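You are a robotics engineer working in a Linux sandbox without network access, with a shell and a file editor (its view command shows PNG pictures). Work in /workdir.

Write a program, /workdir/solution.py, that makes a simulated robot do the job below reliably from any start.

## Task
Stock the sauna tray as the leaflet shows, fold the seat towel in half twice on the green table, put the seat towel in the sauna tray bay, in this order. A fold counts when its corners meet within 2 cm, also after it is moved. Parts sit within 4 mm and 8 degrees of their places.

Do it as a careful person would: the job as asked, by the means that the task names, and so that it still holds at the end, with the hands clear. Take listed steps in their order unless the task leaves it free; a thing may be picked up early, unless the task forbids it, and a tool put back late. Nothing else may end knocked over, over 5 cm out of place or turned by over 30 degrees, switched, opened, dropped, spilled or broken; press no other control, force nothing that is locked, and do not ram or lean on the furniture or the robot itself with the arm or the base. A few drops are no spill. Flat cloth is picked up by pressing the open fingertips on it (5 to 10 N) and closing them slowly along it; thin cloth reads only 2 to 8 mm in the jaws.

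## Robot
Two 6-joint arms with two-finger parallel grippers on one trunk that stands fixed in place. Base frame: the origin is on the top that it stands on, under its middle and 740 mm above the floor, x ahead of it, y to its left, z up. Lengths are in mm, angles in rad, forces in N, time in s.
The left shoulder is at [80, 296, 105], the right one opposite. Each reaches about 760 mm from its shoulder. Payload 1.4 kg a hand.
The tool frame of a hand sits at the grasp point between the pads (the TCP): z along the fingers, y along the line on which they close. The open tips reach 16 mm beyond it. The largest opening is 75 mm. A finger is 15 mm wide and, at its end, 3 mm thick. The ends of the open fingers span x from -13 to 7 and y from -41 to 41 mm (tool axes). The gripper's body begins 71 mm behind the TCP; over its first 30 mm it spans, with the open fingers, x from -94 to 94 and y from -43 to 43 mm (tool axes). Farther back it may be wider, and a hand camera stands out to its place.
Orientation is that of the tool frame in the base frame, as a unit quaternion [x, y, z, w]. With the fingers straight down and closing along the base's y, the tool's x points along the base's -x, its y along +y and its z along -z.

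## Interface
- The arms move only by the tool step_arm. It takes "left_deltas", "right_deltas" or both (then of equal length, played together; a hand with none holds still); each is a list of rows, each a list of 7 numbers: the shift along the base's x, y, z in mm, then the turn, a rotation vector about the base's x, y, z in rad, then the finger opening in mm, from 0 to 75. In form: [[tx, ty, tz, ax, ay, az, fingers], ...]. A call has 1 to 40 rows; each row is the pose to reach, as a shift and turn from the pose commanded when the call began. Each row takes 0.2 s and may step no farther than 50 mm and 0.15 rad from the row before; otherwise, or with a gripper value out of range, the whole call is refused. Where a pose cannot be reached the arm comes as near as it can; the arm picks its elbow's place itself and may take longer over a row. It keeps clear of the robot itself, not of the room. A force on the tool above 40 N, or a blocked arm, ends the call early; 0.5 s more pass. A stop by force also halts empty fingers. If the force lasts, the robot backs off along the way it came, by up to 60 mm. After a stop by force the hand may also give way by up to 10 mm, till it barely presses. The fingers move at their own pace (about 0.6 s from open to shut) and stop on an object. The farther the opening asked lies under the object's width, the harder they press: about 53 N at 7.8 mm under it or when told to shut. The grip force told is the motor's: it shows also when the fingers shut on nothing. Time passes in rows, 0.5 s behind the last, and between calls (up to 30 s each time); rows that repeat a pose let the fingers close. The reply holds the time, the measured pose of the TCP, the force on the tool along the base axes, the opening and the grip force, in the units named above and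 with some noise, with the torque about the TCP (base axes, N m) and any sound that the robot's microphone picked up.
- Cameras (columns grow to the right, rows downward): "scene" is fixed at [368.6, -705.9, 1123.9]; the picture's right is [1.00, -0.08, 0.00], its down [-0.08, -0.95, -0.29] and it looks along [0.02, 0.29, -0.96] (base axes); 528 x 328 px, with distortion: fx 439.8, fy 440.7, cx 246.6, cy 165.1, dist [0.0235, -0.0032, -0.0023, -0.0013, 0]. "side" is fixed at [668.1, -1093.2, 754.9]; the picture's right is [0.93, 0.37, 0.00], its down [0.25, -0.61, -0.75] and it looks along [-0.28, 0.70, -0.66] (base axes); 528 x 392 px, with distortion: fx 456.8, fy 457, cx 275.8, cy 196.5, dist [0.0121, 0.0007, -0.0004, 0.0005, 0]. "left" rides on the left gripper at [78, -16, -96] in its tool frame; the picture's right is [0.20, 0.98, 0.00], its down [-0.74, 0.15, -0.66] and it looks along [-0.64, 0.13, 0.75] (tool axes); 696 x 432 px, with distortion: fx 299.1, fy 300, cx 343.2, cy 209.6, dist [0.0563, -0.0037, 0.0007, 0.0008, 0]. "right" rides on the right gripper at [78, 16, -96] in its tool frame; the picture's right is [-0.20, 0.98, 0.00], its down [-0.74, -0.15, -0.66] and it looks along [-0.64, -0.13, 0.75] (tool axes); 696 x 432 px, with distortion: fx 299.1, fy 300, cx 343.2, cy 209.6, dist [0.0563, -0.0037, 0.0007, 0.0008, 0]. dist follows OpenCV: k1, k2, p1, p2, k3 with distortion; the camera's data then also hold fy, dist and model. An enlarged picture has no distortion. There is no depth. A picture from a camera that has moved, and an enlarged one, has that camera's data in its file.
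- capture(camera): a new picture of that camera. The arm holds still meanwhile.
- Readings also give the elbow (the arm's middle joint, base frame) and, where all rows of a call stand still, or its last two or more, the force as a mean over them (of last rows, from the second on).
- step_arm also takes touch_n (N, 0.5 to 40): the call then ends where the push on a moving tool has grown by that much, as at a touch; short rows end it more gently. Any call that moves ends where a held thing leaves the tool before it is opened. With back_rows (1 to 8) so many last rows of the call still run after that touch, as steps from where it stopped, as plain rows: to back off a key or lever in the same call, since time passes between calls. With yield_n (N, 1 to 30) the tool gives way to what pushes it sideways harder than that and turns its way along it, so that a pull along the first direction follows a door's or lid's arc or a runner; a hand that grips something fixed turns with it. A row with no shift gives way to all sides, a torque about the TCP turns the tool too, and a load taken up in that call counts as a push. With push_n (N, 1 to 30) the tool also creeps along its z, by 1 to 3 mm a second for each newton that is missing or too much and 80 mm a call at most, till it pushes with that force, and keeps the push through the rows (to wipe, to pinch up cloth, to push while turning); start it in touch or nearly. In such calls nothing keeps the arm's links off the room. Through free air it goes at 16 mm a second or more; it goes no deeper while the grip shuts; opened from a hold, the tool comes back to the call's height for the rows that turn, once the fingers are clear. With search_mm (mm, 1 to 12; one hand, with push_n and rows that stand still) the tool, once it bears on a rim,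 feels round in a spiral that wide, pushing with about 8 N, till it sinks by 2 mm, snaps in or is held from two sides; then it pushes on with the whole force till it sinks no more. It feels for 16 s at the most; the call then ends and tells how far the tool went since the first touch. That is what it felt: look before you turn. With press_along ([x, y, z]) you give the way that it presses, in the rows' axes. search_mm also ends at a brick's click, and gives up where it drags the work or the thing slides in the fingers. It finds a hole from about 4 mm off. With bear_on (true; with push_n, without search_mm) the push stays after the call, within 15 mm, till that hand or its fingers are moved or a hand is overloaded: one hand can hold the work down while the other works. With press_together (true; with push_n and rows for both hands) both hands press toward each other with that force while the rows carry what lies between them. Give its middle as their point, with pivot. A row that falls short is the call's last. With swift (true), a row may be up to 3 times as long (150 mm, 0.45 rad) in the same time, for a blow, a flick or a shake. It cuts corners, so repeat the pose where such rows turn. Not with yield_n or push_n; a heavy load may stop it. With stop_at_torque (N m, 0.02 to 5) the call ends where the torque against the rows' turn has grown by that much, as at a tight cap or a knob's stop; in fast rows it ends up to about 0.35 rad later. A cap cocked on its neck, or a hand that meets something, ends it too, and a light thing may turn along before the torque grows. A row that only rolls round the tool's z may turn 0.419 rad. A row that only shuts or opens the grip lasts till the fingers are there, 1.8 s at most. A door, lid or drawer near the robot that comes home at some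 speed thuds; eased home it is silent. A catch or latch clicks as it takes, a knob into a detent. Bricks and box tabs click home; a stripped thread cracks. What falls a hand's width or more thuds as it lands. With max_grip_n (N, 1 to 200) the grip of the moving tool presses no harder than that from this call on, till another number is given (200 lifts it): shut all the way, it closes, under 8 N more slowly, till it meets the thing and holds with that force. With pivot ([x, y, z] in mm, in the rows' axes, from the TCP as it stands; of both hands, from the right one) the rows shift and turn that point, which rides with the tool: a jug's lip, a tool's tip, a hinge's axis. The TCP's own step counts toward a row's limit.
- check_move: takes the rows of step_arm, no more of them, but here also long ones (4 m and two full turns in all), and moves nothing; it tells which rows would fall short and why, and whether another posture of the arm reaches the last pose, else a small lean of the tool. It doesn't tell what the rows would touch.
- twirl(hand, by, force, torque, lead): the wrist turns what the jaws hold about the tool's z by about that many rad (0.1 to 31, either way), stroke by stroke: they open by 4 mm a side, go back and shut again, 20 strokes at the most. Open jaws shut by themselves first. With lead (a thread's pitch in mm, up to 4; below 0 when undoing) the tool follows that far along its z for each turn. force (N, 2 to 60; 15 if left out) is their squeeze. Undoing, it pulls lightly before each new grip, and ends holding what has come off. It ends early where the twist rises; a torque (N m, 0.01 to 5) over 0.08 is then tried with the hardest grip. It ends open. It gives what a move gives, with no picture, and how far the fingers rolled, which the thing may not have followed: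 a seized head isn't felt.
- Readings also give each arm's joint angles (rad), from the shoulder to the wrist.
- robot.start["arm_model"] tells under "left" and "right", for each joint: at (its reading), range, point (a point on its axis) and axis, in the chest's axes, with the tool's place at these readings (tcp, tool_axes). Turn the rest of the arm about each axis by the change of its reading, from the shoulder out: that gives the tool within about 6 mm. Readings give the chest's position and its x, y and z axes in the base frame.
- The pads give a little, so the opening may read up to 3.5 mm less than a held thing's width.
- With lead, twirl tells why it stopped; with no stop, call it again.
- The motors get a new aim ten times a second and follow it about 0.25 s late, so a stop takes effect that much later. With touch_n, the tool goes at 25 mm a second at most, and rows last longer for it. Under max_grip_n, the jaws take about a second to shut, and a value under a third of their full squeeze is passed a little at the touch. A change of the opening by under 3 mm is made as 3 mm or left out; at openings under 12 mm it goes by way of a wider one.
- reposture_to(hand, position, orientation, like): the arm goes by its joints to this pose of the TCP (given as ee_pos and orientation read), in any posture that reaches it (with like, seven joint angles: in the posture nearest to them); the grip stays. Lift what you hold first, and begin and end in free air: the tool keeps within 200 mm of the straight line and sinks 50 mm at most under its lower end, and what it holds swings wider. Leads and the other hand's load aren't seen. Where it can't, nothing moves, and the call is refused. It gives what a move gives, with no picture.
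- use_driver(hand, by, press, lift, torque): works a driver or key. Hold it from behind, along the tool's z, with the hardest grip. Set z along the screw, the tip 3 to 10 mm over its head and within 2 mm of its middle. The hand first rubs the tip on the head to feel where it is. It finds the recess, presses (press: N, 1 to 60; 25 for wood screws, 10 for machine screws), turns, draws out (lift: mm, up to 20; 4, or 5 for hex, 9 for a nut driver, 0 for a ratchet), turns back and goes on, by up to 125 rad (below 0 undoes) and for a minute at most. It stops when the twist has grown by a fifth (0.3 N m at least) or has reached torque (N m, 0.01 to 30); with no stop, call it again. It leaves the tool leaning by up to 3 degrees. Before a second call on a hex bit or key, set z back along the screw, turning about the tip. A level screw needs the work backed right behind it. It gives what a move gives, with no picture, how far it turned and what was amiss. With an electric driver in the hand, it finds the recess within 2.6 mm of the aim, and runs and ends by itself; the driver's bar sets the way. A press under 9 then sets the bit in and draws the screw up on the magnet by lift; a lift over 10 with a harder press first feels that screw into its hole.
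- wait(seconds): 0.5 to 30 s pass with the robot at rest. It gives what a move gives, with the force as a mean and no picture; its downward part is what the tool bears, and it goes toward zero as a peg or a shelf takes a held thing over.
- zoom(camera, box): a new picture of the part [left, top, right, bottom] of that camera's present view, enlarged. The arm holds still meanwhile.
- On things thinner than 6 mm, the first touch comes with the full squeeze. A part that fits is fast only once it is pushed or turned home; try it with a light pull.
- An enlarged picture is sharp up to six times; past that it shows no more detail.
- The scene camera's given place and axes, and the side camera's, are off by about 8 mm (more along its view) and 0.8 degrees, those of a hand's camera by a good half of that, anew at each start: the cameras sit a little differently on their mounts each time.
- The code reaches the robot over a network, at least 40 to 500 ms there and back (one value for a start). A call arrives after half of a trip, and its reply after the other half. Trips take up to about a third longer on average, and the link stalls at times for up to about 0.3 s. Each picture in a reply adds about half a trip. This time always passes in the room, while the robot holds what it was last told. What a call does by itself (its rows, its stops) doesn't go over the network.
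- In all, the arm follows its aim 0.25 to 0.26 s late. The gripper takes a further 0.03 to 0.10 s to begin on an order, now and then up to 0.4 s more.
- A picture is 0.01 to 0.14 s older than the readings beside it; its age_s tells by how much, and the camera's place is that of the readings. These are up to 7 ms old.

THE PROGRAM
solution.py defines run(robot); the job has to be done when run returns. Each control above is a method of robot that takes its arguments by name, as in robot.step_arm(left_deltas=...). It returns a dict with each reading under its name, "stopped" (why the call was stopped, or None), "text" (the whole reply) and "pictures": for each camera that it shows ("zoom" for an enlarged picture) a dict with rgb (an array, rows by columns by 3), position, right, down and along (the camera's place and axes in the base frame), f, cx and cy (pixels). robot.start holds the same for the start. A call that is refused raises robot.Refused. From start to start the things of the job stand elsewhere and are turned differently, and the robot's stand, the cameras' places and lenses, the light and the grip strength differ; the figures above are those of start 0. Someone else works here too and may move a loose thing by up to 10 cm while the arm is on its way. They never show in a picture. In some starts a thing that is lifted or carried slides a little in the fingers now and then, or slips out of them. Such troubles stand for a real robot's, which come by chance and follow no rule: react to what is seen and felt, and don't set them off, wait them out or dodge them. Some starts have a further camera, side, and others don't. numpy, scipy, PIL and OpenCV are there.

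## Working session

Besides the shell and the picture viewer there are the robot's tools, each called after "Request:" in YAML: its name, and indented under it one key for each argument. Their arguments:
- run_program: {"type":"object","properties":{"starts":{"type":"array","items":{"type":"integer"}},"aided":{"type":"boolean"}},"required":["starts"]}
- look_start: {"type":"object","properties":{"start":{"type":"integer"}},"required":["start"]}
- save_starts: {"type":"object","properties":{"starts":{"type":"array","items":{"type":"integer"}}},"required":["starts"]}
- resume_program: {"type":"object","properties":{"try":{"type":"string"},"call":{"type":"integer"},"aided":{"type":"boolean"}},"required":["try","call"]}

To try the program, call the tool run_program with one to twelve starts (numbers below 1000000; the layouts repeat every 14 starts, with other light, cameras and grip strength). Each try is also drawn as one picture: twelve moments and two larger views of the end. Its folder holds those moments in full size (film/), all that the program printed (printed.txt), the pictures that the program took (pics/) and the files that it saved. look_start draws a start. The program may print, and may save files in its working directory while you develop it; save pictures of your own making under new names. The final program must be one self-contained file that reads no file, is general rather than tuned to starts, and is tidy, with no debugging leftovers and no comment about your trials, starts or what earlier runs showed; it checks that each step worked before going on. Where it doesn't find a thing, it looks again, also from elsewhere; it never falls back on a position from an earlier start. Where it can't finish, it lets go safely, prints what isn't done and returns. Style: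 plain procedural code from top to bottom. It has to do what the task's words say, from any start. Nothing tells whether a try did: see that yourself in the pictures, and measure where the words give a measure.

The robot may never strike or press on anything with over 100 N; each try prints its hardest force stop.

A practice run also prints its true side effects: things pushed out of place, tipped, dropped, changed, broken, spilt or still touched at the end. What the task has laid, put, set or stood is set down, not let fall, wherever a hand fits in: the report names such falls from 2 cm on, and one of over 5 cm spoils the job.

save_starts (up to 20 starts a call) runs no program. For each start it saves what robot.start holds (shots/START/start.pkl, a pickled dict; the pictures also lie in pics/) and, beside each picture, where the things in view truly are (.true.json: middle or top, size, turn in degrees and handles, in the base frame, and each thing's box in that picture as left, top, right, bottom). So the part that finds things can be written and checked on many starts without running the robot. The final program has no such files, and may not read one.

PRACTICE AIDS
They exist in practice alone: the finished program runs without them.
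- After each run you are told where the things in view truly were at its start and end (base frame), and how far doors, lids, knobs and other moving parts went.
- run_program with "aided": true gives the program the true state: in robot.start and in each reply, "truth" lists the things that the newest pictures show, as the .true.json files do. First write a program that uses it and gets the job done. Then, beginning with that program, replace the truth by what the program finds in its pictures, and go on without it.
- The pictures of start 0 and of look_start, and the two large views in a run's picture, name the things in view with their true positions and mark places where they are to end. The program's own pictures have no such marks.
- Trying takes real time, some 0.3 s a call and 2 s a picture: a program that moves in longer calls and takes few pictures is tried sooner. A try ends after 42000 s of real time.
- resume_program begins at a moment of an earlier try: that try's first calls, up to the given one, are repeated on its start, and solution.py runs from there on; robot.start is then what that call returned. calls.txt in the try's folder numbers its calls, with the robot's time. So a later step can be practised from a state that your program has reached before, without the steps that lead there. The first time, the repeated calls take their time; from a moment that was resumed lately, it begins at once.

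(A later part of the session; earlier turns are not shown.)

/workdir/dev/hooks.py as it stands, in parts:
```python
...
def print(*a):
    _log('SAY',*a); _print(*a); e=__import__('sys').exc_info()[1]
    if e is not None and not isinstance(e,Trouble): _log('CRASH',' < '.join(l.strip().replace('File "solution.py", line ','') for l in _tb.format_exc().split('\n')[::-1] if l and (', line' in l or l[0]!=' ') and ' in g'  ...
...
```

Request:
run_program:
  starts: [322,323,324,325,326,327,328,329]

```text
start 322: the program ran to its end; ended at 1777 s after 835 calls; force stops 0; side effects: none; picture: runs/101_start322/film.png
truly, at the start (base frame, mm): tar shampoo bottle middle [446.0, -172.0, 57.0], turned 150.0 degrees; lotion bottle middle [362.0, -381.0, 52.0], turned -80.0 degrees; birch scent bottle middle [277.0, -473.0, 49.0], turned 8.0 degrees; sauna honey bottle middle [161.0, -324.0, 40.0], turned -136.0 degrees; tar soap bar middle [194.0, -393.0, 35.0], turned -39.0 degrees; sauna sand timer middle [464.0, -266.0, 9.0], turned -49.0 degrees; nail brush middle [276.0, -357.0, 43.0], turned 11.0 degrees; pumice stone middle [342.0, -276.0, 38.0], turned -110.0 degrees; seat towel middle [214.0, -137.0, 21.0], its own corners [[191.0, -116.0, 3.0], [102.0, -80.0, 6.0], [129.0, -212.0, 8.0], [345.0, -72.0, 3.0]], 27% lying open; green table top [375.0, -191.0, 0.0], turned -45.0 degrees; sauna tray bay top [541.0, -463.0, 5.0], turned -45.0 degrees; sauna tray middle [502.0, -502.0, 15.0], turned -45.0 degrees
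truly, at the end (base frame, mm): tar shampoo bottle middle [467.0, -674.0, 63.0], turned 107.0 degrees; lotion bottle middle [332.0, -538.0, 58.0], turned -109.0 degrees; birch scent bottle middle [421.0, -630.0, 55.0], turned -84.0 degrees; sauna honey bottle middle [377.0, -585.0, 46.0], turned 119.0 degrees; tar soap bar middle [506.0, -628.0, 41.0], turned -45.0 degrees; sauna sand timer middle [458.0, -582.0, 71.0], turned -46.0 degrees; nail brush middle [417.0, -540.0, 49.0], turned -45.0 degrees; pumice stone middle [373.0, -495.0, 44.0], turned 135.0 degrees; seat towel middle [532.0, -457.0, 18.0], its own corners [[537.0, -585.0, 22.0], [545.0, -585.0, 15.0], [534.0, -577.0, 9.0], [532.0, -578.0, 30.0]], 26% lying open; green table top [375.0, -191.0, 0.0], turned -45.0 degrees; sauna tray bay top [541.0, -463.0, 5.0], turned -45.0 degrees
Trying again: the sand timer is no longer where it was.
Trying again: the hands found no short edge of the towel.
The tray is stocked, and the folded towel lies in its bay.

start 323: the program ran to its end; ended at 894 s after 492 calls; force stops 0; side effects: none; picture: runs/101_start323/film.png
truly, at the start (base frame, mm): tar shampoo bottle middle [466.0, -176.0, 57.0], turned 115.0 degrees; lotion bottle middle [417.0, -241.0, 52.0], turned -8.0 degrees; birch scent bottle middle [280.0, -426.0, 49.0], turned 175.0 degrees; sauna honey bottle middle [140.0, -359.0, 40.0], turned -57.0 degrees; tar soap bar middle [357.0, -401.0, 35.0], turned -115.0 degrees; sauna sand timer middle [437.0, -313.0, 9.0], turned -37.0 degrees; nail brush middle [351.0, -314.0, 43.0], turned 159.0 degrees; pumice stone middle [233.0, -380.0, 38.0], turned -74.0 degrees; seat towel middle [233.0, -166.0, 21.0],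 its own corners [[197.0, -155.0, 3.0], [108.0, -168.0, 4.0], [208.0, -282.0, 5.0], [326.0, -29.0, 3.0]], 29% lying open; green table top [375.0, -191.0, 0.0], turned -45.0 degrees; sauna tray bay top [541.0, -463.0, 5.0], turned -45.0 degrees; sauna tray middle [502.0, -502.0, 15.0], turned -45.0 degrees
truly, at the end (base frame, mm): tar shampoo bottle middle [466.0, -675.0, 63.0], turned 53.0 degrees; lotion bottle middle [330.0, -537.0, 58.0], turned -57.0 degrees; birch scent bottle middle [422.0, -631.0, 55.0], turned -154.0 degrees; sauna honey bottle middle [376.0, -584.0, 46.0], turned 48.0 degrees; tar soap bar middle [506.0, -628.0, 41.0], turned 134.0 degrees; sauna sand timer middle [460.0, -582.0, 71.0], turned -45.0 degrees; nail brush middle [418.0, -540.0, 49.0], turned -45.0 degrees; pumice stone middle [374.0, -497.0, 44.0], turned -45.0 degrees; seat towel middle [532.0, -460.0, 18.0], its own corners [[546.0, -588.0, 19.0], [545.0, -586.0, 13.0], [538.0, -578.0, 9.0], [532.0, -580.0, 27.0]], 26% lying open; green table top [375.0, -191.0, 0.0], turned -45.0 degrees; sauna tray bay top [541.0, -463.0, 5.0], turned -45.0 degrees
The tray is stocked, and the folded towel lies in its bay.

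start 324: the program ran to its end; ended at 896 s after 479 calls; force stops 0; side effects: none; picture: runs/101_start324/film.png
truly, at the start (base frame, mm): tar shampoo bottle middle [453.0, -198.0, 57.0], turned -25.0 degrees; lotion bottle middle [154.0, -330.0, 52.0], turned 131.0 degrees; birch scent bottle middle [250.0, -316.0, 49.0], turned -47.0 degrees; sauna honey bottle middle [179.0, -428.0, 40.0], turned -138.0 degrees; tar soap bar middle [300.0, -375.0, 35.0], turned 103.0 degrees; sauna sand timer middle [482.0, -267.0, 9.0], turned -44.0 degrees; nail brush middle [354.0, -253.0, 43.0], turned -136.0 degrees; pumice stone middle [242.0, -461.0, 38.0], turned 78.0 degrees; seat towel middle [217.0, -139.0, 21.0], its own corners [[182.0, -137.0, 3.0], [99.0, -172.0, 3.0], [236.0, -263.0, 3.0], [270.0, 8.0, 3.0]], 29% lying open; green table top [375.0, -191.0, 0.0], turned -45.0 degrees; sauna tray bay top [541.0, -463.0, 5.0], turned -45.0 degrees; sauna tray middle [502.0, -502.0, 15.0], turned -45.0 degrees
truly, at the end (base frame, mm): tar shampoo bottle middle [468.0, -677.0, 63.0], turned -72.0 degrees; lotion bottle middle [329.0, -538.0, 58.0], turned 39.0 degrees; birch scent bottle middle [421.0, -631.0, 55.0], turned 148.0 degrees; sauna honey bottle middle [378.0, -585.0, 46.0], turned 117.0 degrees; tar soap bar middle [505.0, -627.0, 41.0], turned 135.0 degrees; sauna sand timer middle [459.0, -580.0, 71.0], turned -45.0 degrees; nail brush middle [418.0, -542.0, 49.0], turned -45.0 degrees; pumice stone middle [373.0, -496.0, 44.0], turned 135.0 degrees; seat towel middle [528.0, -458.0, 17.0], its own corners [[537.0, -587.0, 19.0], [542.0, -584.0, 14.0], [535.0, -576.0, 9.0], [526.0, -578.0, 27.0]], 27% lying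 open; green table top [375.0, -191.0, 0.0], turned -45.0 degrees; sauna tray bay top [541.0, -463.0, 5.0], turned -45.0 degrees
The tray is stocked, and the folded towel lies in its bay.

start 325: the program ran to its end; ended at 901 s after 495 calls; force stops 0; side effects: none; picture: runs/101_start325/film.png
truly, at the start (base frame, mm): tar shampoo bottle middle [389.0, -237.0, 57.0], turned 175.0 degrees; lotion bottle middle [214.0, -383.0, 52.0], turned 178.0 degrees; birch scent bottle middle [288.0, -411.0, 49.0], turned -101.0 degrees; sauna honey bottle middle [158.0, -332.0, 40.0], turned 169.0 degrees; tar soap bar middle [381.0, -367.0, 35.0], turned 99.0 degrees; sauna sand timer middle [453.0, -283.0, 9.0], turned -45.0 degrees; nail brush middle [314.0, -304.0, 43.0], turned -63.0 degrees; pumice stone middle [256.0, -505.0, 38.0], turned 50.0 degrees; seat towel middle [253.0, -141.0, 22.0], its own corners [[225.0, -122.0, 3.0], [132.0, -112.0, 5.0], [191.0, -238.0, 6.0], [366.0, -44.0, 3.0]], 27% lying open; green table top [375.0, -191.0, 0.0], turned -45.0 degrees; sauna tray bay top [541.0, -463.0, 5.0], turned -45.0 degrees; sauna tray middle [502.0, -502.0, 15.0], turned -45.0 degrees
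truly, at the end (base frame, mm): tar shampoo bottle middle [466.0, -675.0, 63.0], turned 130.0 degrees; lotion bottle middle [331.0, -539.0, 58.0], turned 162.0 degrees; birch scent bottle middle [422.0, -631.0, 55.0], turned 2.0 degrees; sauna honey bottle middle [375.0, -584.0, 46.0], turned 161.0 degrees; tar soap bar middle [506.0, -628.0, 41.0], turned 135.0 degrees; sauna sand timer middle [459.0, -581.0, 71.0], turned -45.0 degrees; nail brush middle [418.0, -542.0, 49.0], turned -46.0 degrees; pumice stone middle [372.0, -496.0, 44.0], turned 135.0 degrees; seat towel middle [533.0, -458.0, 18.0], its own corners [[542.0, -588.0, 18.0], [541.0, -583.0, 14.0], [536.0, -575.0, 9.0], [530.0, -579.0, 29.0]], 26% lying open; green table top [375.0, -191.0, 0.0], turned -45.0 degrees; sauna tray bay top [541.0, -463.0, 5.0], turned -45.0 degrees
The tray is stocked, and the folded towel lies in its bay.

start 326: the program ran to its end; ended at 894 s after 469 calls; force stops 0; side effects: none; picture: runs/101_start326/film.png
truly, at the start (base frame, mm): tar shampoo bottle middle [276.0, -354.0, 57.0], turned 41.0 degrees; lotion bottle middle [181.0, -398.0, 52.0], turned 44.0 degrees; birch scent bottle middle [251.0, -510.0, 49.0], turned -149.0 degrees; sauna honey bottle middle [205.0, -336.0, 40.0], turned -26.0 degrees; tar soap bar middle [345.0, -394.0, 35.0], turned 67.0 degrees; sauna sand timer middle [434.0, -319.0, 9.0], turned -55.0 degrees; nail brush middle [361.0, -245.0, 43.0], turned -32.0 degrees; pumice stone middle [414.0, -196.0, 38.0], turned -63.0 degrees; seat towel middle [245.0, -123.0, 20.0], its own corners [[211.0, -122.0, 3.0], [119.0, -150.0, 8.0], [253.0, -246.0, 3.0], [328.0, 33.0, 3.0]], 31% lying open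; green table top [375.0, -191.0, 0.0], turned -45.0 degrees; sauna tray bay top [541.0, -463.0, 5.0], turned -45.0 degrees; sauna tray middle [502.0, -502.0, 15.0], turned -45.0 degrees; leaflet middle [789.0, -281.0, 133.0], turned -49.0 degrees
truly, at the end (base frame, mm): tar shampoo bottle middle [468.0, -677.0, 63.0], turned 57.0 degrees; lotion bottle middle [331.0, -538.0, 58.0], turned 60.0 degrees; birch scent bottle middle [422.0, -630.0, 55.0], turned 151.0 degrees; sauna honey bottle middle [378.0, -584.0, 46.0], turned 155.0 degrees; tar soap bar middle [506.0, -630.0, 41.0], turned 135.0 degrees; sauna sand timer middle [458.0, -582.0, 71.0], turned -45.0 degrees; nail brush middle [418.0, -540.0, 49.0], turned -45.0 degrees; pumice stone middle [373.0, -495.0, 44.0], turned -45.0 degrees; seat towel middle [530.0, -459.0, 18.0], its own corners [[540.0, -584.0, 21.0], [544.0, -585.0, 12.0], [531.0, -578.0, 9.0], [532.0, -579.0, 32.0]], 26% lying open; green table top [375.0, -191.0, 0.0], turned -45.0 degrees; sauna tray bay top [541.0, -463.0, 5.0], turned -45.0 degrees
The tray is stocked, and the folded towel lies in its bay.

start 327: the program ran to its end; ended at 2769 s after 1346 calls; force stops 0; side effects: none; picture: runs/101_start327/film.png
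truly, at the start (base frame, mm): tar shampoo bottle middle [388.0, -264.0, 57.0], turned -25.0 degrees; lotion bottle middle [365.0, -385.0, 52.0], turned -46.0 degrees; birch scent bottle middle [437.0, -216.0, 49.0], turned 81.0 degrees; sauna honey bottle middle [242.0, -450.0, 40.0], turned 152.0 degrees; tar soap bar middle [311.0, -420.0, 35.0], turned -40.0 degrees; sauna sand timer middle [450.0, -310.0, 9.0], turned -46.0 degrees; nail brush middle [344.0, -304.0, 43.0], turned 30.0 degrees; pumice stone middle [219.0, -338.0, 38.0], turned 52.0 degrees; seat towel middle [266.0, -129.0, 20.0], its own corners [[229.0, -116.0, 3.0], [138.0, -130.0, 7.0], [237.0, -246.0, 4.0], [341.0, -3.0, 3.0]], 28% lying open; green table top [375.0, -191.0, 0.0], turned -45.0 degrees; sauna tray bay top [541.0, -463.0, 5.0], turned -45.0 degrees; sauna tray middle [502.0, -502.0, 15.0], turned -45.0 degrees
truly, at the end (base frame, mm): tar shampoo bottle middle [466.0, -675.0, 63.0], turned -70.0 degrees; lotion bottle middle [332.0, -538.0, 58.0], turned -76.0 degrees; birch scent bottle middle [421.0, -629.0, 55.0], turned -175.0 degrees; sauna honey bottle middle [375.0, -585.0, 46.0], turned -163.0 degrees; tar soap bar middle [506.0, -627.0, 41.0], turned -45.0 degrees; sauna sand timer middle [459.0, -581.0, 71.0], turned -45.0 degrees; nail brush middle [418.0, -542.0, 49.0], turned -45.0 degrees; pumice stone middle [372.0, -496.0, 44.0], turned -45.0 degrees; seat towel middle [532.0, -455.0, 18.0], its own corners [[541.0, -577.0, 14.0], [531.0, -587.0, 16.0], [526.0, -575.0, 26.0], [536.0, -567.0, 9.0]], 27% lying open; green table top [375.0, -191.0, 0.0], turned -45.0 degrees; sauna tray bay top [541.0, -463.0, 5.0], turned -45.0 degrees
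The tray is stocked, and the folded towel lies in its bay.

start 328: the program ran to its end; ended at 1257 s after 667 calls; force stops 0; side effects: none; picture: runs/101_start328/film.png
truly, at the start (base frame, mm): tar shampoo bottle middle [371.0, -255.0, 57.0], turned -62.0 degrees; lotion bottle middle [395.0, -372.0, 52.0], turned 45.0 degrees; birch scent bottle middle [248.0, -354.0, 49.0], turned -20.0 degrees; sauna honey bottle middle [198.0, -441.0, 40.0], turned 47.0 degrees; tar soap bar middle [298.0, -384.0, 35.0], turned 28.0 degrees; sauna sand timer middle [476.0, -253.0, 9.0], turned -35.0 degrees; nail brush middle [330.0, -333.0, 43.0], turned -30.0 degrees; pumice stone middle [159.0, -283.0, 38.0], turned -147.0 degrees; seat towel middle [230.0, -108.0, 20.0], its own corners [[192.0, -101.0, 3.0], [103.0, -118.0, 4.0], [221.0, -235.0, 4.0], [339.0, 27.0, 3.0]], 32% lying open; green table top [375.0, -191.0, 0.0], turned -45.0 degrees; sauna tray bay top [541.0, -463.0, 5.0], turned -45.0 degrees; sauna tray middle [502.0, -502.0, 15.0], turned -45.0 degrees; leaflet middle [778.0, -270.0, 133.0], turned -44.0 degrees
truly, at the end (base frame, mm): tar shampoo bottle middle [465.0, -675.0, 63.0], turned -109.0 degrees; lotion bottle middle [330.0, -536.0, 58.0], turned 18.0 degrees; birch scent bottle middle [421.0, -631.0, 55.0], turned -4.0 degrees; sauna honey bottle middle [377.0, -587.0, 46.0], turned 18.0 degrees; tar soap bar middle [505.0, -627.0, 41.0], turned -45.0 degrees; sauna sand timer middle [459.0, -582.0, 71.0], turned -45.0 degrees; nail brush middle [418.0, -541.0, 49.0], turned -45.0 degrees; pumice stone middle [373.0, -496.0, 44.0], turned -45.0 degrees; seat towel middle [532.0, -457.0, 18.0],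 its own corners [[540.0, -587.0, 19.0], [547.0, -581.0, 15.0], [539.0, -575.0, 9.0], [531.0, -577.0, 27.0]], 27% lying open; green table top [375.0, -191.0, 0.0], turned -45.0 degrees; sauna tray bay top [541.0, -463.0, 5.0], turned -45.0 degrees
Trying again: the nail brush has slid in the fingers.
Trying again: the honey bottle slipped in the fingers.
Trying again: the hand has no way to take the honey bottle where it was.
Trying again: the hand has no way to take the honey bottle where it was.
Trying again: the hand has no way to take the honey bottle where it was.
Trying again: the hand has no way to take the honey bottle where it was.
The tray is stocked, and the folded towel lies in its bay.

start 329: the program ran to its end; ended at 942 s after 471 calls; force stops 0; side effects: none; picture: runs/101_start329/film.png
truly, at the start (base frame, mm): tar shampoo bottle middle [359.0, -279.0, 57.0], turned 29.0 degrees; lotion bottle middle [349.0, -385.0, 52.0], turned -66.0 degrees; birch scent bottle middle [234.0, -344.0, 49.0], turned -147.0 degrees; sauna honey bottle middle [148.0, -348.0, 40.0], turned -157.0 degrees; tar soap bar middle [287.0, -465.0, 35.0], turned 36.0 degrees; sauna sand timer middle [446.0, -292.0, 9.0], turned -32.0 degrees; nail brush middle [223.0, -458.0, 43.0], turned 60.0 degrees; pumice stone middle [261.0, -387.0, 38.0], turned 59.0 degrees; seat towel middle [279.0, -169.0, 21.0], its own corners [[249.0, -160.0, 3.0], [154.0, -158.0, 5.0], [246.0, -286.0, 5.0], [402.0, -49.0, 3.0]], 30% lying open; green table top [375.0, -191.0, 0.0], turned -45.0 degrees; sauna tray bay top [541.0, -463.0, 5.0], turned -45.0 degrees; sauna tray middle [502.0, -502.0, 15.0], turned -45.0 degrees
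truly, at the end (base frame, mm): tar shampoo bottle middle [466.0, -675.0, 63.0], turned -2.0 degrees; lotion bottle middle [331.0, -538.0, 58.0], turned -99.0 degrees; birch scent bottle middle [421.0, -631.0, 55.0], turned 18.0 degrees; sauna honey bottle middle [377.0, -583.0, 46.0], turned 113.0 degrees; tar soap bar middle [506.0, -627.0, 41.0], turned -45.0 degrees; sauna sand timer middle [459.0, -583.0, 71.0], turned -45.0 degrees; nail brush middle [418.0, -542.0, 49.0], turned -44.0 degrees; pumice stone middle [374.0, -498.0, 44.0], turned 135.0 degrees; seat towel middle [531.0, -455.0, 18.0], its own corners [[542.0, -581.0, 19.0], [543.0, -582.0, 11.0], [532.0, -573.0, 9.0], [530.0, -576.0, 26.0]], 26% lying open; green table top [375.0, -191.0, 0.0], turned -45.0 degrees; sauna tray bay top [541.0, -463.0, 5.0], turned -45.0 degrees
The tray is stocked, and the folded towel lies in its bay.
```

```bash
cd /workdir && cp solution.py dev/final_101.py && cp -r dev/src dev/src_101 && cat > dev/spread.py <<'E'
import numpy as np, itertools, sys, json
D={322:[[537,-585,22],[545,-585,15],[534,-577,9],[532,-578,30]],
323:[[546,-588,19],[545,-586,13],[538,-578,9],[532,-580,27]],
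324:[[537,-587,19],[542,-584,14],[535,-576,9],[526,-578,27]],
325:[[542,-588,18],[541,-583,14],[536,-575,9],[530,-579,29]],
326:[[540,-584,21],[544,-585,12],[531,-578,9],[532,-579,32]],
327:[[541,-577,14],[531,-587,16],[526,-575,26],[536,-567,9]],
328:[[540,-587,19],[547,-581,15],[539,-575,9],[531,-577,27]],
329:[[542,-581,19],[543,-582,11],[532,-573,9],[530,-576,26]]}
for k,c in D.items():
    c=np.array(c,float)
    h=max(np.linalg.norm((a-b)[:2]) for a,b in itertools.combinations(c,2))
    f=max(np.linalg.norm((a-b)) for a,b in itertools.combinations(c,2))
    m=np.linalg.norm(c-c.mean(0),axis=1).max()
    print(k, round(h,1), round(f,1), round(m,1))
E
python dev/spread.py
```

```text
322 14.8 21.1 12.5
323 16.1 20.0 13.3
324 17.1 21.5 13.7
325 15.0 21.3 13.8
326 14.8 24.1 14.5
327 20.6 21.8 12.4
328 16.5 20.4 12.9
329 14.3 20.7 12.0
```

View /workdir/runs/101_start327/film.png

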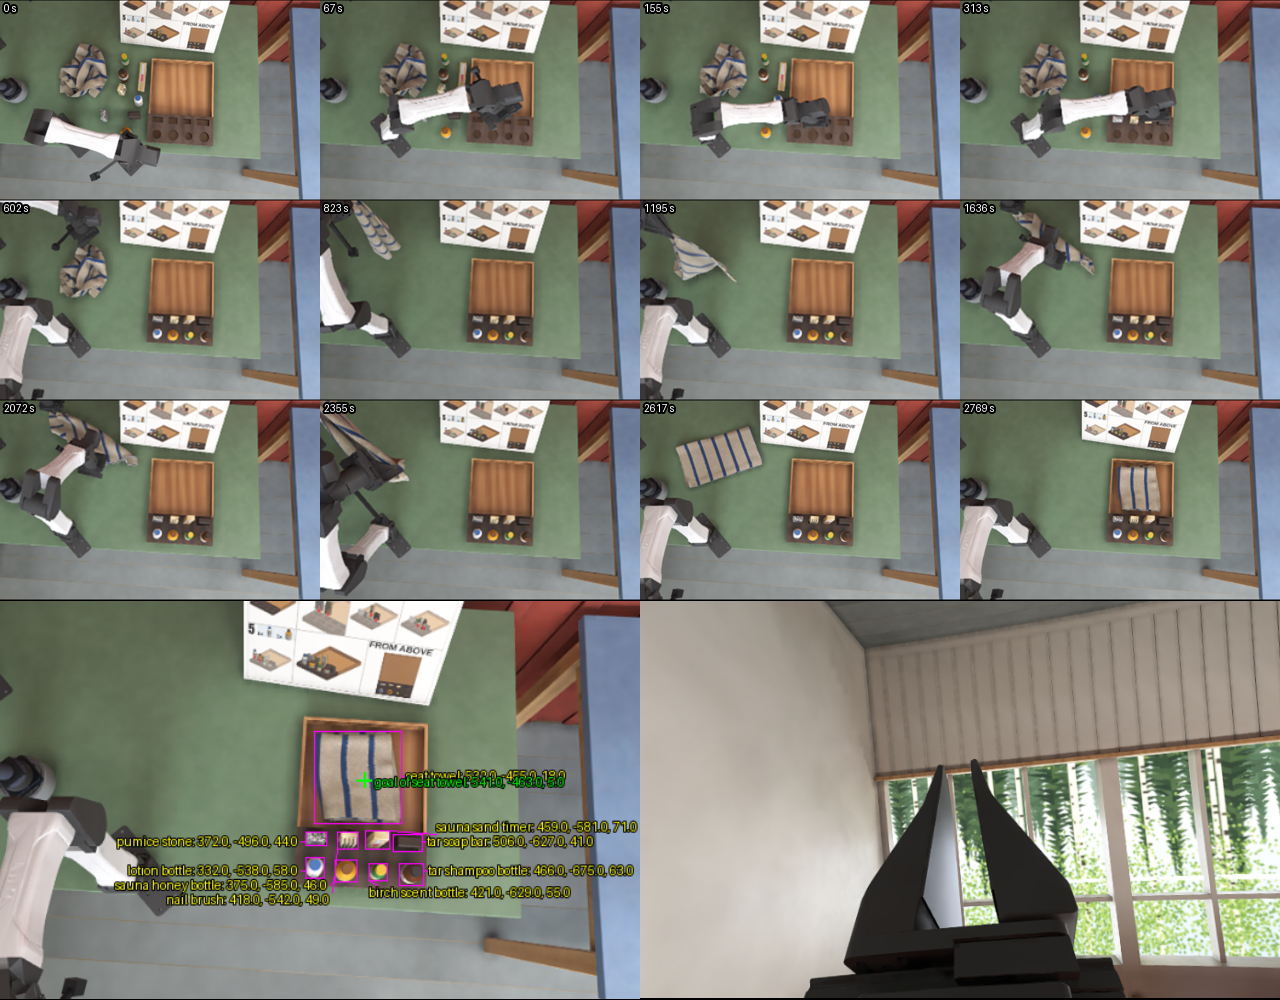

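```bash
cd /workdir && cat dev/src/92_spreading.py
```

```text
# ---------------------------------------------------------------- spreading the towel

# Where over the desk the towel hangs, the left hand's heading there, and the rolls that a hand may take on the way.
HANG_X, HANG_Z, HANG_YAW = 75, 410, -1.05
ROLLS = np.linspace(-1.9, 1.9, 13)
# The shut fingers read no more than this on a corner of the towel that is neither doubled nor caught with a flap.
SINGLE_GAP = 3.4


def desk_place(job, hand):
    return (inv(job.desk) @ tool_now(job, hand))[:3, 3]


def half_span(job):
    return norm(desk_place(job, "left") - desk_place(job, "right")) / 2


def pull(job):
    """The force that draws the hands together."""
    return np.subtract(job.reading["right_force"], job.reading["left_force"]) @ job.desk[:3, 1] / 2


def edge_frame(tips):
    """The frame on the table midway between the left and right hand's tips; x is square to the edge, ahead of the hands."""
    left, right = tips["left"].point, tips["right"].point
    return shift(*(left + right)[:2] / 2, 0) @ turn(2, heading(left - right) - np.pi / 2)


def corners_of(edge, frame, end):
    """For each hand, the outline's corner on its side, at the frame's near end (-1) or far end (1)."""
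    return {hand: farthest(edge, frame[:3, :3] @ [end, -SIDE[hand], 0]) for hand in SIDE}


def span(tips):
    return norm(tips["left"].point - tips["right"].point)


def unlike_hem(edge, tips, first, second):
    """How unlike a short edge of the towel the outline is, from one of its tips on to another."""
    steps = [(tip.index - first.index) % len(edge) for tip in (second, *tips)]
    return min(abs(2 * steps[0] - TOWEL_SIDES[0]) / 25, 2) + 0.8 * min(sum(0 < step < steps[0] for step in steps), 2)


def hoist_costs(job, places):
    """The ways to lift the towel from each hand's place to where it hangs, in steps at which the hands may roll.

    Gives each hand's poses by step and roll, and what the best way on costs by step and both hands' rolls.
    """
    flat = {hand: complex(*apply(inv(job.desk), place[None])[0, :2]) for hand, place in places.items()}
    middle, share = np.mean(list(flat.values())) + 1e-6, np.clip(np.arange(-2, 13) / 12, 0, 1)
    poses, own, bodies = {}, dict.fromkeys(SIDE, np.zeros((1, 1))), {hand: np.vstack(body_now(job, hand))[None, None] for hand in SIDE}
    for hand, place in places.items():
        offset = flat[hand] - middle
        way = middle + share * (HANG_X - middle) + offset * (-SIDE[hand] * 1j * min(abs(offset), 125) / offset) ** share
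        points = apply(job.desk, np.c_[way.real, way.imag, np.linspace(place[2] + 35, HANG_Z, len(share))])[:, None]
        yaws = heading(points - arm_foot(hand)) + ROLLS
        poses[hand] = tool_at(points, yaws, 0)
        room, bodies[hand] = own_clearance(job, hand, within_reach(job, hand, poses[hand]), 5, solids_but(job))
        astray = yaws - heading(job.desk[:3, 0]) + SIDE[hand] * HANG_YAW
        own[hand] = np.maximum(12 - room, 0) ** 2 + astray ** 2 * (0.1 + 100 * (share[:, None] == 1))
    bodies = [np.broadcast_to(body, (len(share), *body.shape[1:])) for body in bodies.values()]
    between = np.array([apart(left[:, None], right) for left, right in zip(*bodies)])
    costs = own["left"][:, :, None] + own["right"][:, None] + np.maximum(ARM_GAP + 16 - between, 0) ** 2
    for step in reversed(range(len(share) - 1)):
        costs[step] += cv2.erode(costs[step + 1], None)
    return poses, costs


def nearest_roll(poses, tool):
    return (poses[0, :, :3, 1] @ tool[:3, 1]).argmax()


def hoist(job, hands):
    """Lift the towel till it hangs from the hands, which roll on the way so as to keep apart."""
    poses, costs = hoist_costs(job, {hand: tool_now(job, hand)[:3, 3] for hand in hands})
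    rolls = [[nearest_roll(poses[hand], tool_now(job, hand)) if hand in hands else 0 for hand in SIDE]]
    cells = np.argwhere(costs[0] >= 0)
    for cost in costs[1:]:
        rolls.append(cells[np.where(abs(cells - rolls[-1]).max(1) < 2, cost.ravel(), np.inf).argmin()])
    draw(job, {hand: poses[hand][np.arange(len(costs)), roll] for hand, roll in zip(SIDE, np.transpose(rolls)) if hand in hands}, 30)


def pinches_in_reach(job, hand, edge, tips):
    """For each tip at or close to which the hand has room to pinch: the tip, what it is worth, and the ways to pinch it."""
    for tip in tips:
        merit = 0.3 * tip.merit - sum(norm((tip.point - place)[:2]) < 55 for place in job.shunned)
        for aside in (0, 14, -14, 24, -24):
            with suppress(Trouble):
                spot = corner_at(edge, (tip.index + aside) % len(edge))
                plans = plan_pinches(job, hand, spot, across(spot.inward), 31)
                if plans[0].score > 0:
                    yield tip, merit - 0.02 * abs(aside) + job.rng.uniform(0, 0.3), plans
                    break


def best_together(job, lefts, rights):
    """The score of the best two of these pinches from which the hands can lift the towel, and the two."""
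    poses, costs = hoist_costs(job, {plan.hand: plan.poses[-1, :3, 3] for plan in (lefts[0], rights[0])})
    rolls, bodies = [], []
    for hand, plans in zip(SIDE, (lefts, rights)):
        rolls.append([nearest_roll(poses[hand], plan.poses[-1]) for plan in plans])
        tools = shift(0, 0, [0, 60 * (hand == "right")]) @ [plan.poses[[-1, 0]] for plan in plans]
        bodies.append(own_clearance(job, hand, joints_for(job, hand, tools), 40, [])[1].reshape(len(plans), -1, 4))
    cost = costs[0][np.ix_(*rolls)] + 3 * np.maximum(ARM_GAP + 16 - apart(bodies[0][:, None], bodies[1]), 0) ** 2
    scores = 0.07 * np.add.outer([plan.score for plan in lefts], [plan.score for plan in rights]) - cost / 200
    i, j = np.unravel_index(scores.argmax(), scores.shape)
    return scores[i, j], [lefts[i], rights[j]]


def choose_pinches(job, edge):
    """A pinch for each hand, most likely at the two ends of a short edge; or for one hand if no two can be made."""
    found, pairs = tips_of(edge), []
    options = {hand: list(pinches_in_reach(job, hand, edge, found[:8])) for hand in SIDE}
    choices = [(merit + 0.07 * plans[0].score - 5, plans[:1]) for hand in SIDE for _, merit, plans in options[hand]]
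    for (left, left_merit, lefts), (right, right_merit, rights) in product(*options.values()):
        tips = {"left": lefts[0].tip, "right": rights[0].tip}
        askew = np.arccos(edge_frame(tips)[:3, 0] @ job.desk[:3, 0])
        unlike = min(unlike_hem(edge, found, left, right), unlike_hem(edge, found, right, left))
        if span(tips) > 170 and askew < 2:
            pairs.append((left_merit + right_merit - 0.2 * askew - unlike, lefts, rights))
    for merit, lefts, rights in sorted(pairs, key=lambda pair: -pair[0])[:8]:
        score, plans = best_together(job, lefts, rights)
        choices.append((merit + score, plans))
    if not choices:
        raise Trouble("the towel lies out of reach")
    return max(choices, key=lambda choice: choice[0])[1]


def stretch(job):
    """Hoist the towel with both hands, and part them till the cloth holds them back. Gives half their distance."""
    hoist(job, SIDE)
    lags, slack = [], pull(job)
    while half_span(job) < 250 and pull(job) < slack + 6 and (len(lags) < 2 or lags[-1] < 7):
        wanted = half_span(job) + 14
        sweep(job, abreast(wanted, [(HANG_X, HANG_Z, 0)]), 8)
        lags.append(wanted - half_span(job))
    sweep(job, abreast(half_span(job) - sum(lags[-2:]) - 6, [(HANG_X, HANG_Z, 0)]))
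    return half_span(job)


def abreast(half, stops):
    """The ways of hands that go side by side, at twice half apart, through stops of x, z and tilt."""
    return {hand: np.array([(x, -side * half, z, -side * HANG_YAW, tilt) for x, z, tilt in stops]) for hand, side in SIDE.items()}


def draw_out(job, hand):
    """Leave the towel to one hand, and lower it as it hangs, so that it trails across the desk towards the other."""
    side, other = SIDE[hand], OTHER[hand]
    set_fingers(job, other, [40] * 3)
    release(job, other)
    park(job, other)
    hoist(job, [hand])
    sweep(job, {hand: np.array([(x, 40 + side * y, z, -side * HANG_YAW, 0) for x, y, z in [(120, 155, 520), (145, 40, 460), (185, -310, 34)]])})


def take_end(job, hand, place):
    """While the other hand holds the towel down, pinch the tip of it that lies nearest to a place on the desk."""
    frame, other = job.desk @ shift(*place, 0), OTHER[hand]
    overlook(job, hand, apply(frame, grid([-80, 110], [-150, 0, 150], [0])))
    edge = towel_outline(job, [look(job, hand)])
    tips = sorted(tips_of(edge), key=lambda tip: norm(tip.point - frame[:3, 3]))
    for _, _, ways in pinches_in_reach(job, hand, edge, tips[:1]):
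        plans = {hand: ways, other: [SimpleNamespace(hand=other, poses=tool_now(job, other)[None], score=0)]}
        plan = best_together(job, plans["left"], plans["right"])[1][hand == "right"]
        return take_tip(job, hand, plan.tip, plan.yaw, crumpled=True)
    raise Trouble(f"the towel's end lies out of the {hand} hand's reach")


def find_hem(job, trusted):
    """Pass the towel from hand to hand, till it hangs from both by a short edge. Gives half their distance.

    Hung from any point, the towel ends in a corner; hung from that, it ends in the opposite one.
    Laid down by these two, it shows its other corners side by side, the left one a short edge from the left hand.
    """
    keeper = min(SIDE, key=lambda hand: (not holds_cloth(job, hand), gap(job, hand)))
    for _ in range(9):
        half = stretch(job) if holds_cloth(job, OTHER[keeper]) else 0
        if 265 < 2 * half < 330 and (trusted or max(gap(job, hand) for hand in SIDE) < SINGLE_GAP):
            return half
        trusted = 2 * half > 455 and (keeper == "left" or gap(job, "left") < SINGLE_GAP)
        if trusted:
            keeper, place = "left", (100, 65)
            sweep(job, abreast(half, [(40, 320, 0), (150, 250, 0), (250, 120, 0.1), (255, 34, 0.3)]))
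            release(job, "right")
        else:
            place = (160, 40 + 190 * SIDE[keeper])
            draw_out(job, keeper)
        with suppress(Trouble):
            keeper = take_end(job, OTHER[keeper], place).hand
    raise Trouble("the hands found no short edge of the towel")


def lay_out(job, half):
    """Draw the hanging towel away from the robot, so that its lower part trails on the table.

    The length for which there is no room goes into a pleat, and the held edge comes to lie flat beyond that.
    """
    sweep(job, abreast(half, [(HANG_X, 385, 0), (190, 335, 0), (275, 285, 0)]))
    sweep(job, abreast(half, [(285, 200, 0.1), (220, 90, 0.2), (235, 50, 0.3), (290, 34, 0.3)]))
    let_down(job, {hand: job.desk[:3, :3] @ [-1, side, 0] for hand, side in SIDE.items()})


def lifting(job):
    """The hands that hold the towel up."""
    return [hand for hand in SIDE if holds_cloth(job, hand) and tool_now(job, hand)[2, 3] > 45]


def free_hands(job):
    """Lay out what the hands have lifted of the towel, with one hand if both can't; let go, and park the arms."""
    for hand in SIDE:
        job.arms[hand].sheets = 1
    with suppress(Trouble):
        if len(lifting(job)) == 2:
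            lay_out(job, min(stretch(job), 175))
    with suppress(Trouble):
        if lifting(job):
            draw_out(job, lifting(job)[0])
    for step, hand in product((release, park, park), SIDE):
        with suppress(Trouble):
            step(job, hand)


def spread(job):
    """Lay the towel out till a short edge lies straight, with both its corners flat, towards the robot. Gives the corners."""
    trusted = True
    for _ in range(6):
        for edge in islice(towel_outlines(job), 2):
            corners = corners_of(edge, job.desk, -1)
            hem = inv(job.desk) @ edge_frame(corners)
            if (not trusted and all(corner.square and corner.runs.min() > 50 for corner in corners.values())
                    and abs(span(corners) - TOWEL_SIDES[0]) < 18 and hem[0, 0] > 0.9 and hem[0, 3] < 190):
                return corners
        try:
            first, *others = choose_pinches(job, edge)
            job.shunned.append(first.tip.point)
            take_tip(job, first.hand, first.tip, first.yaw, crumpled=True)
            job.shunned.clear()
            for plan in others:
                with suppress(Trouble):
                    take_tip(job, plan.hand, plan.tip, plan.yaw, crumpled=True)
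            lay_out(job, find_hem(job, trusted))
            trusted = False
        except Trouble as trouble:
            print(f"Trying again: {trouble}.")
            free_hands(job)
    raise Trouble("the towel would not lie flat")
```

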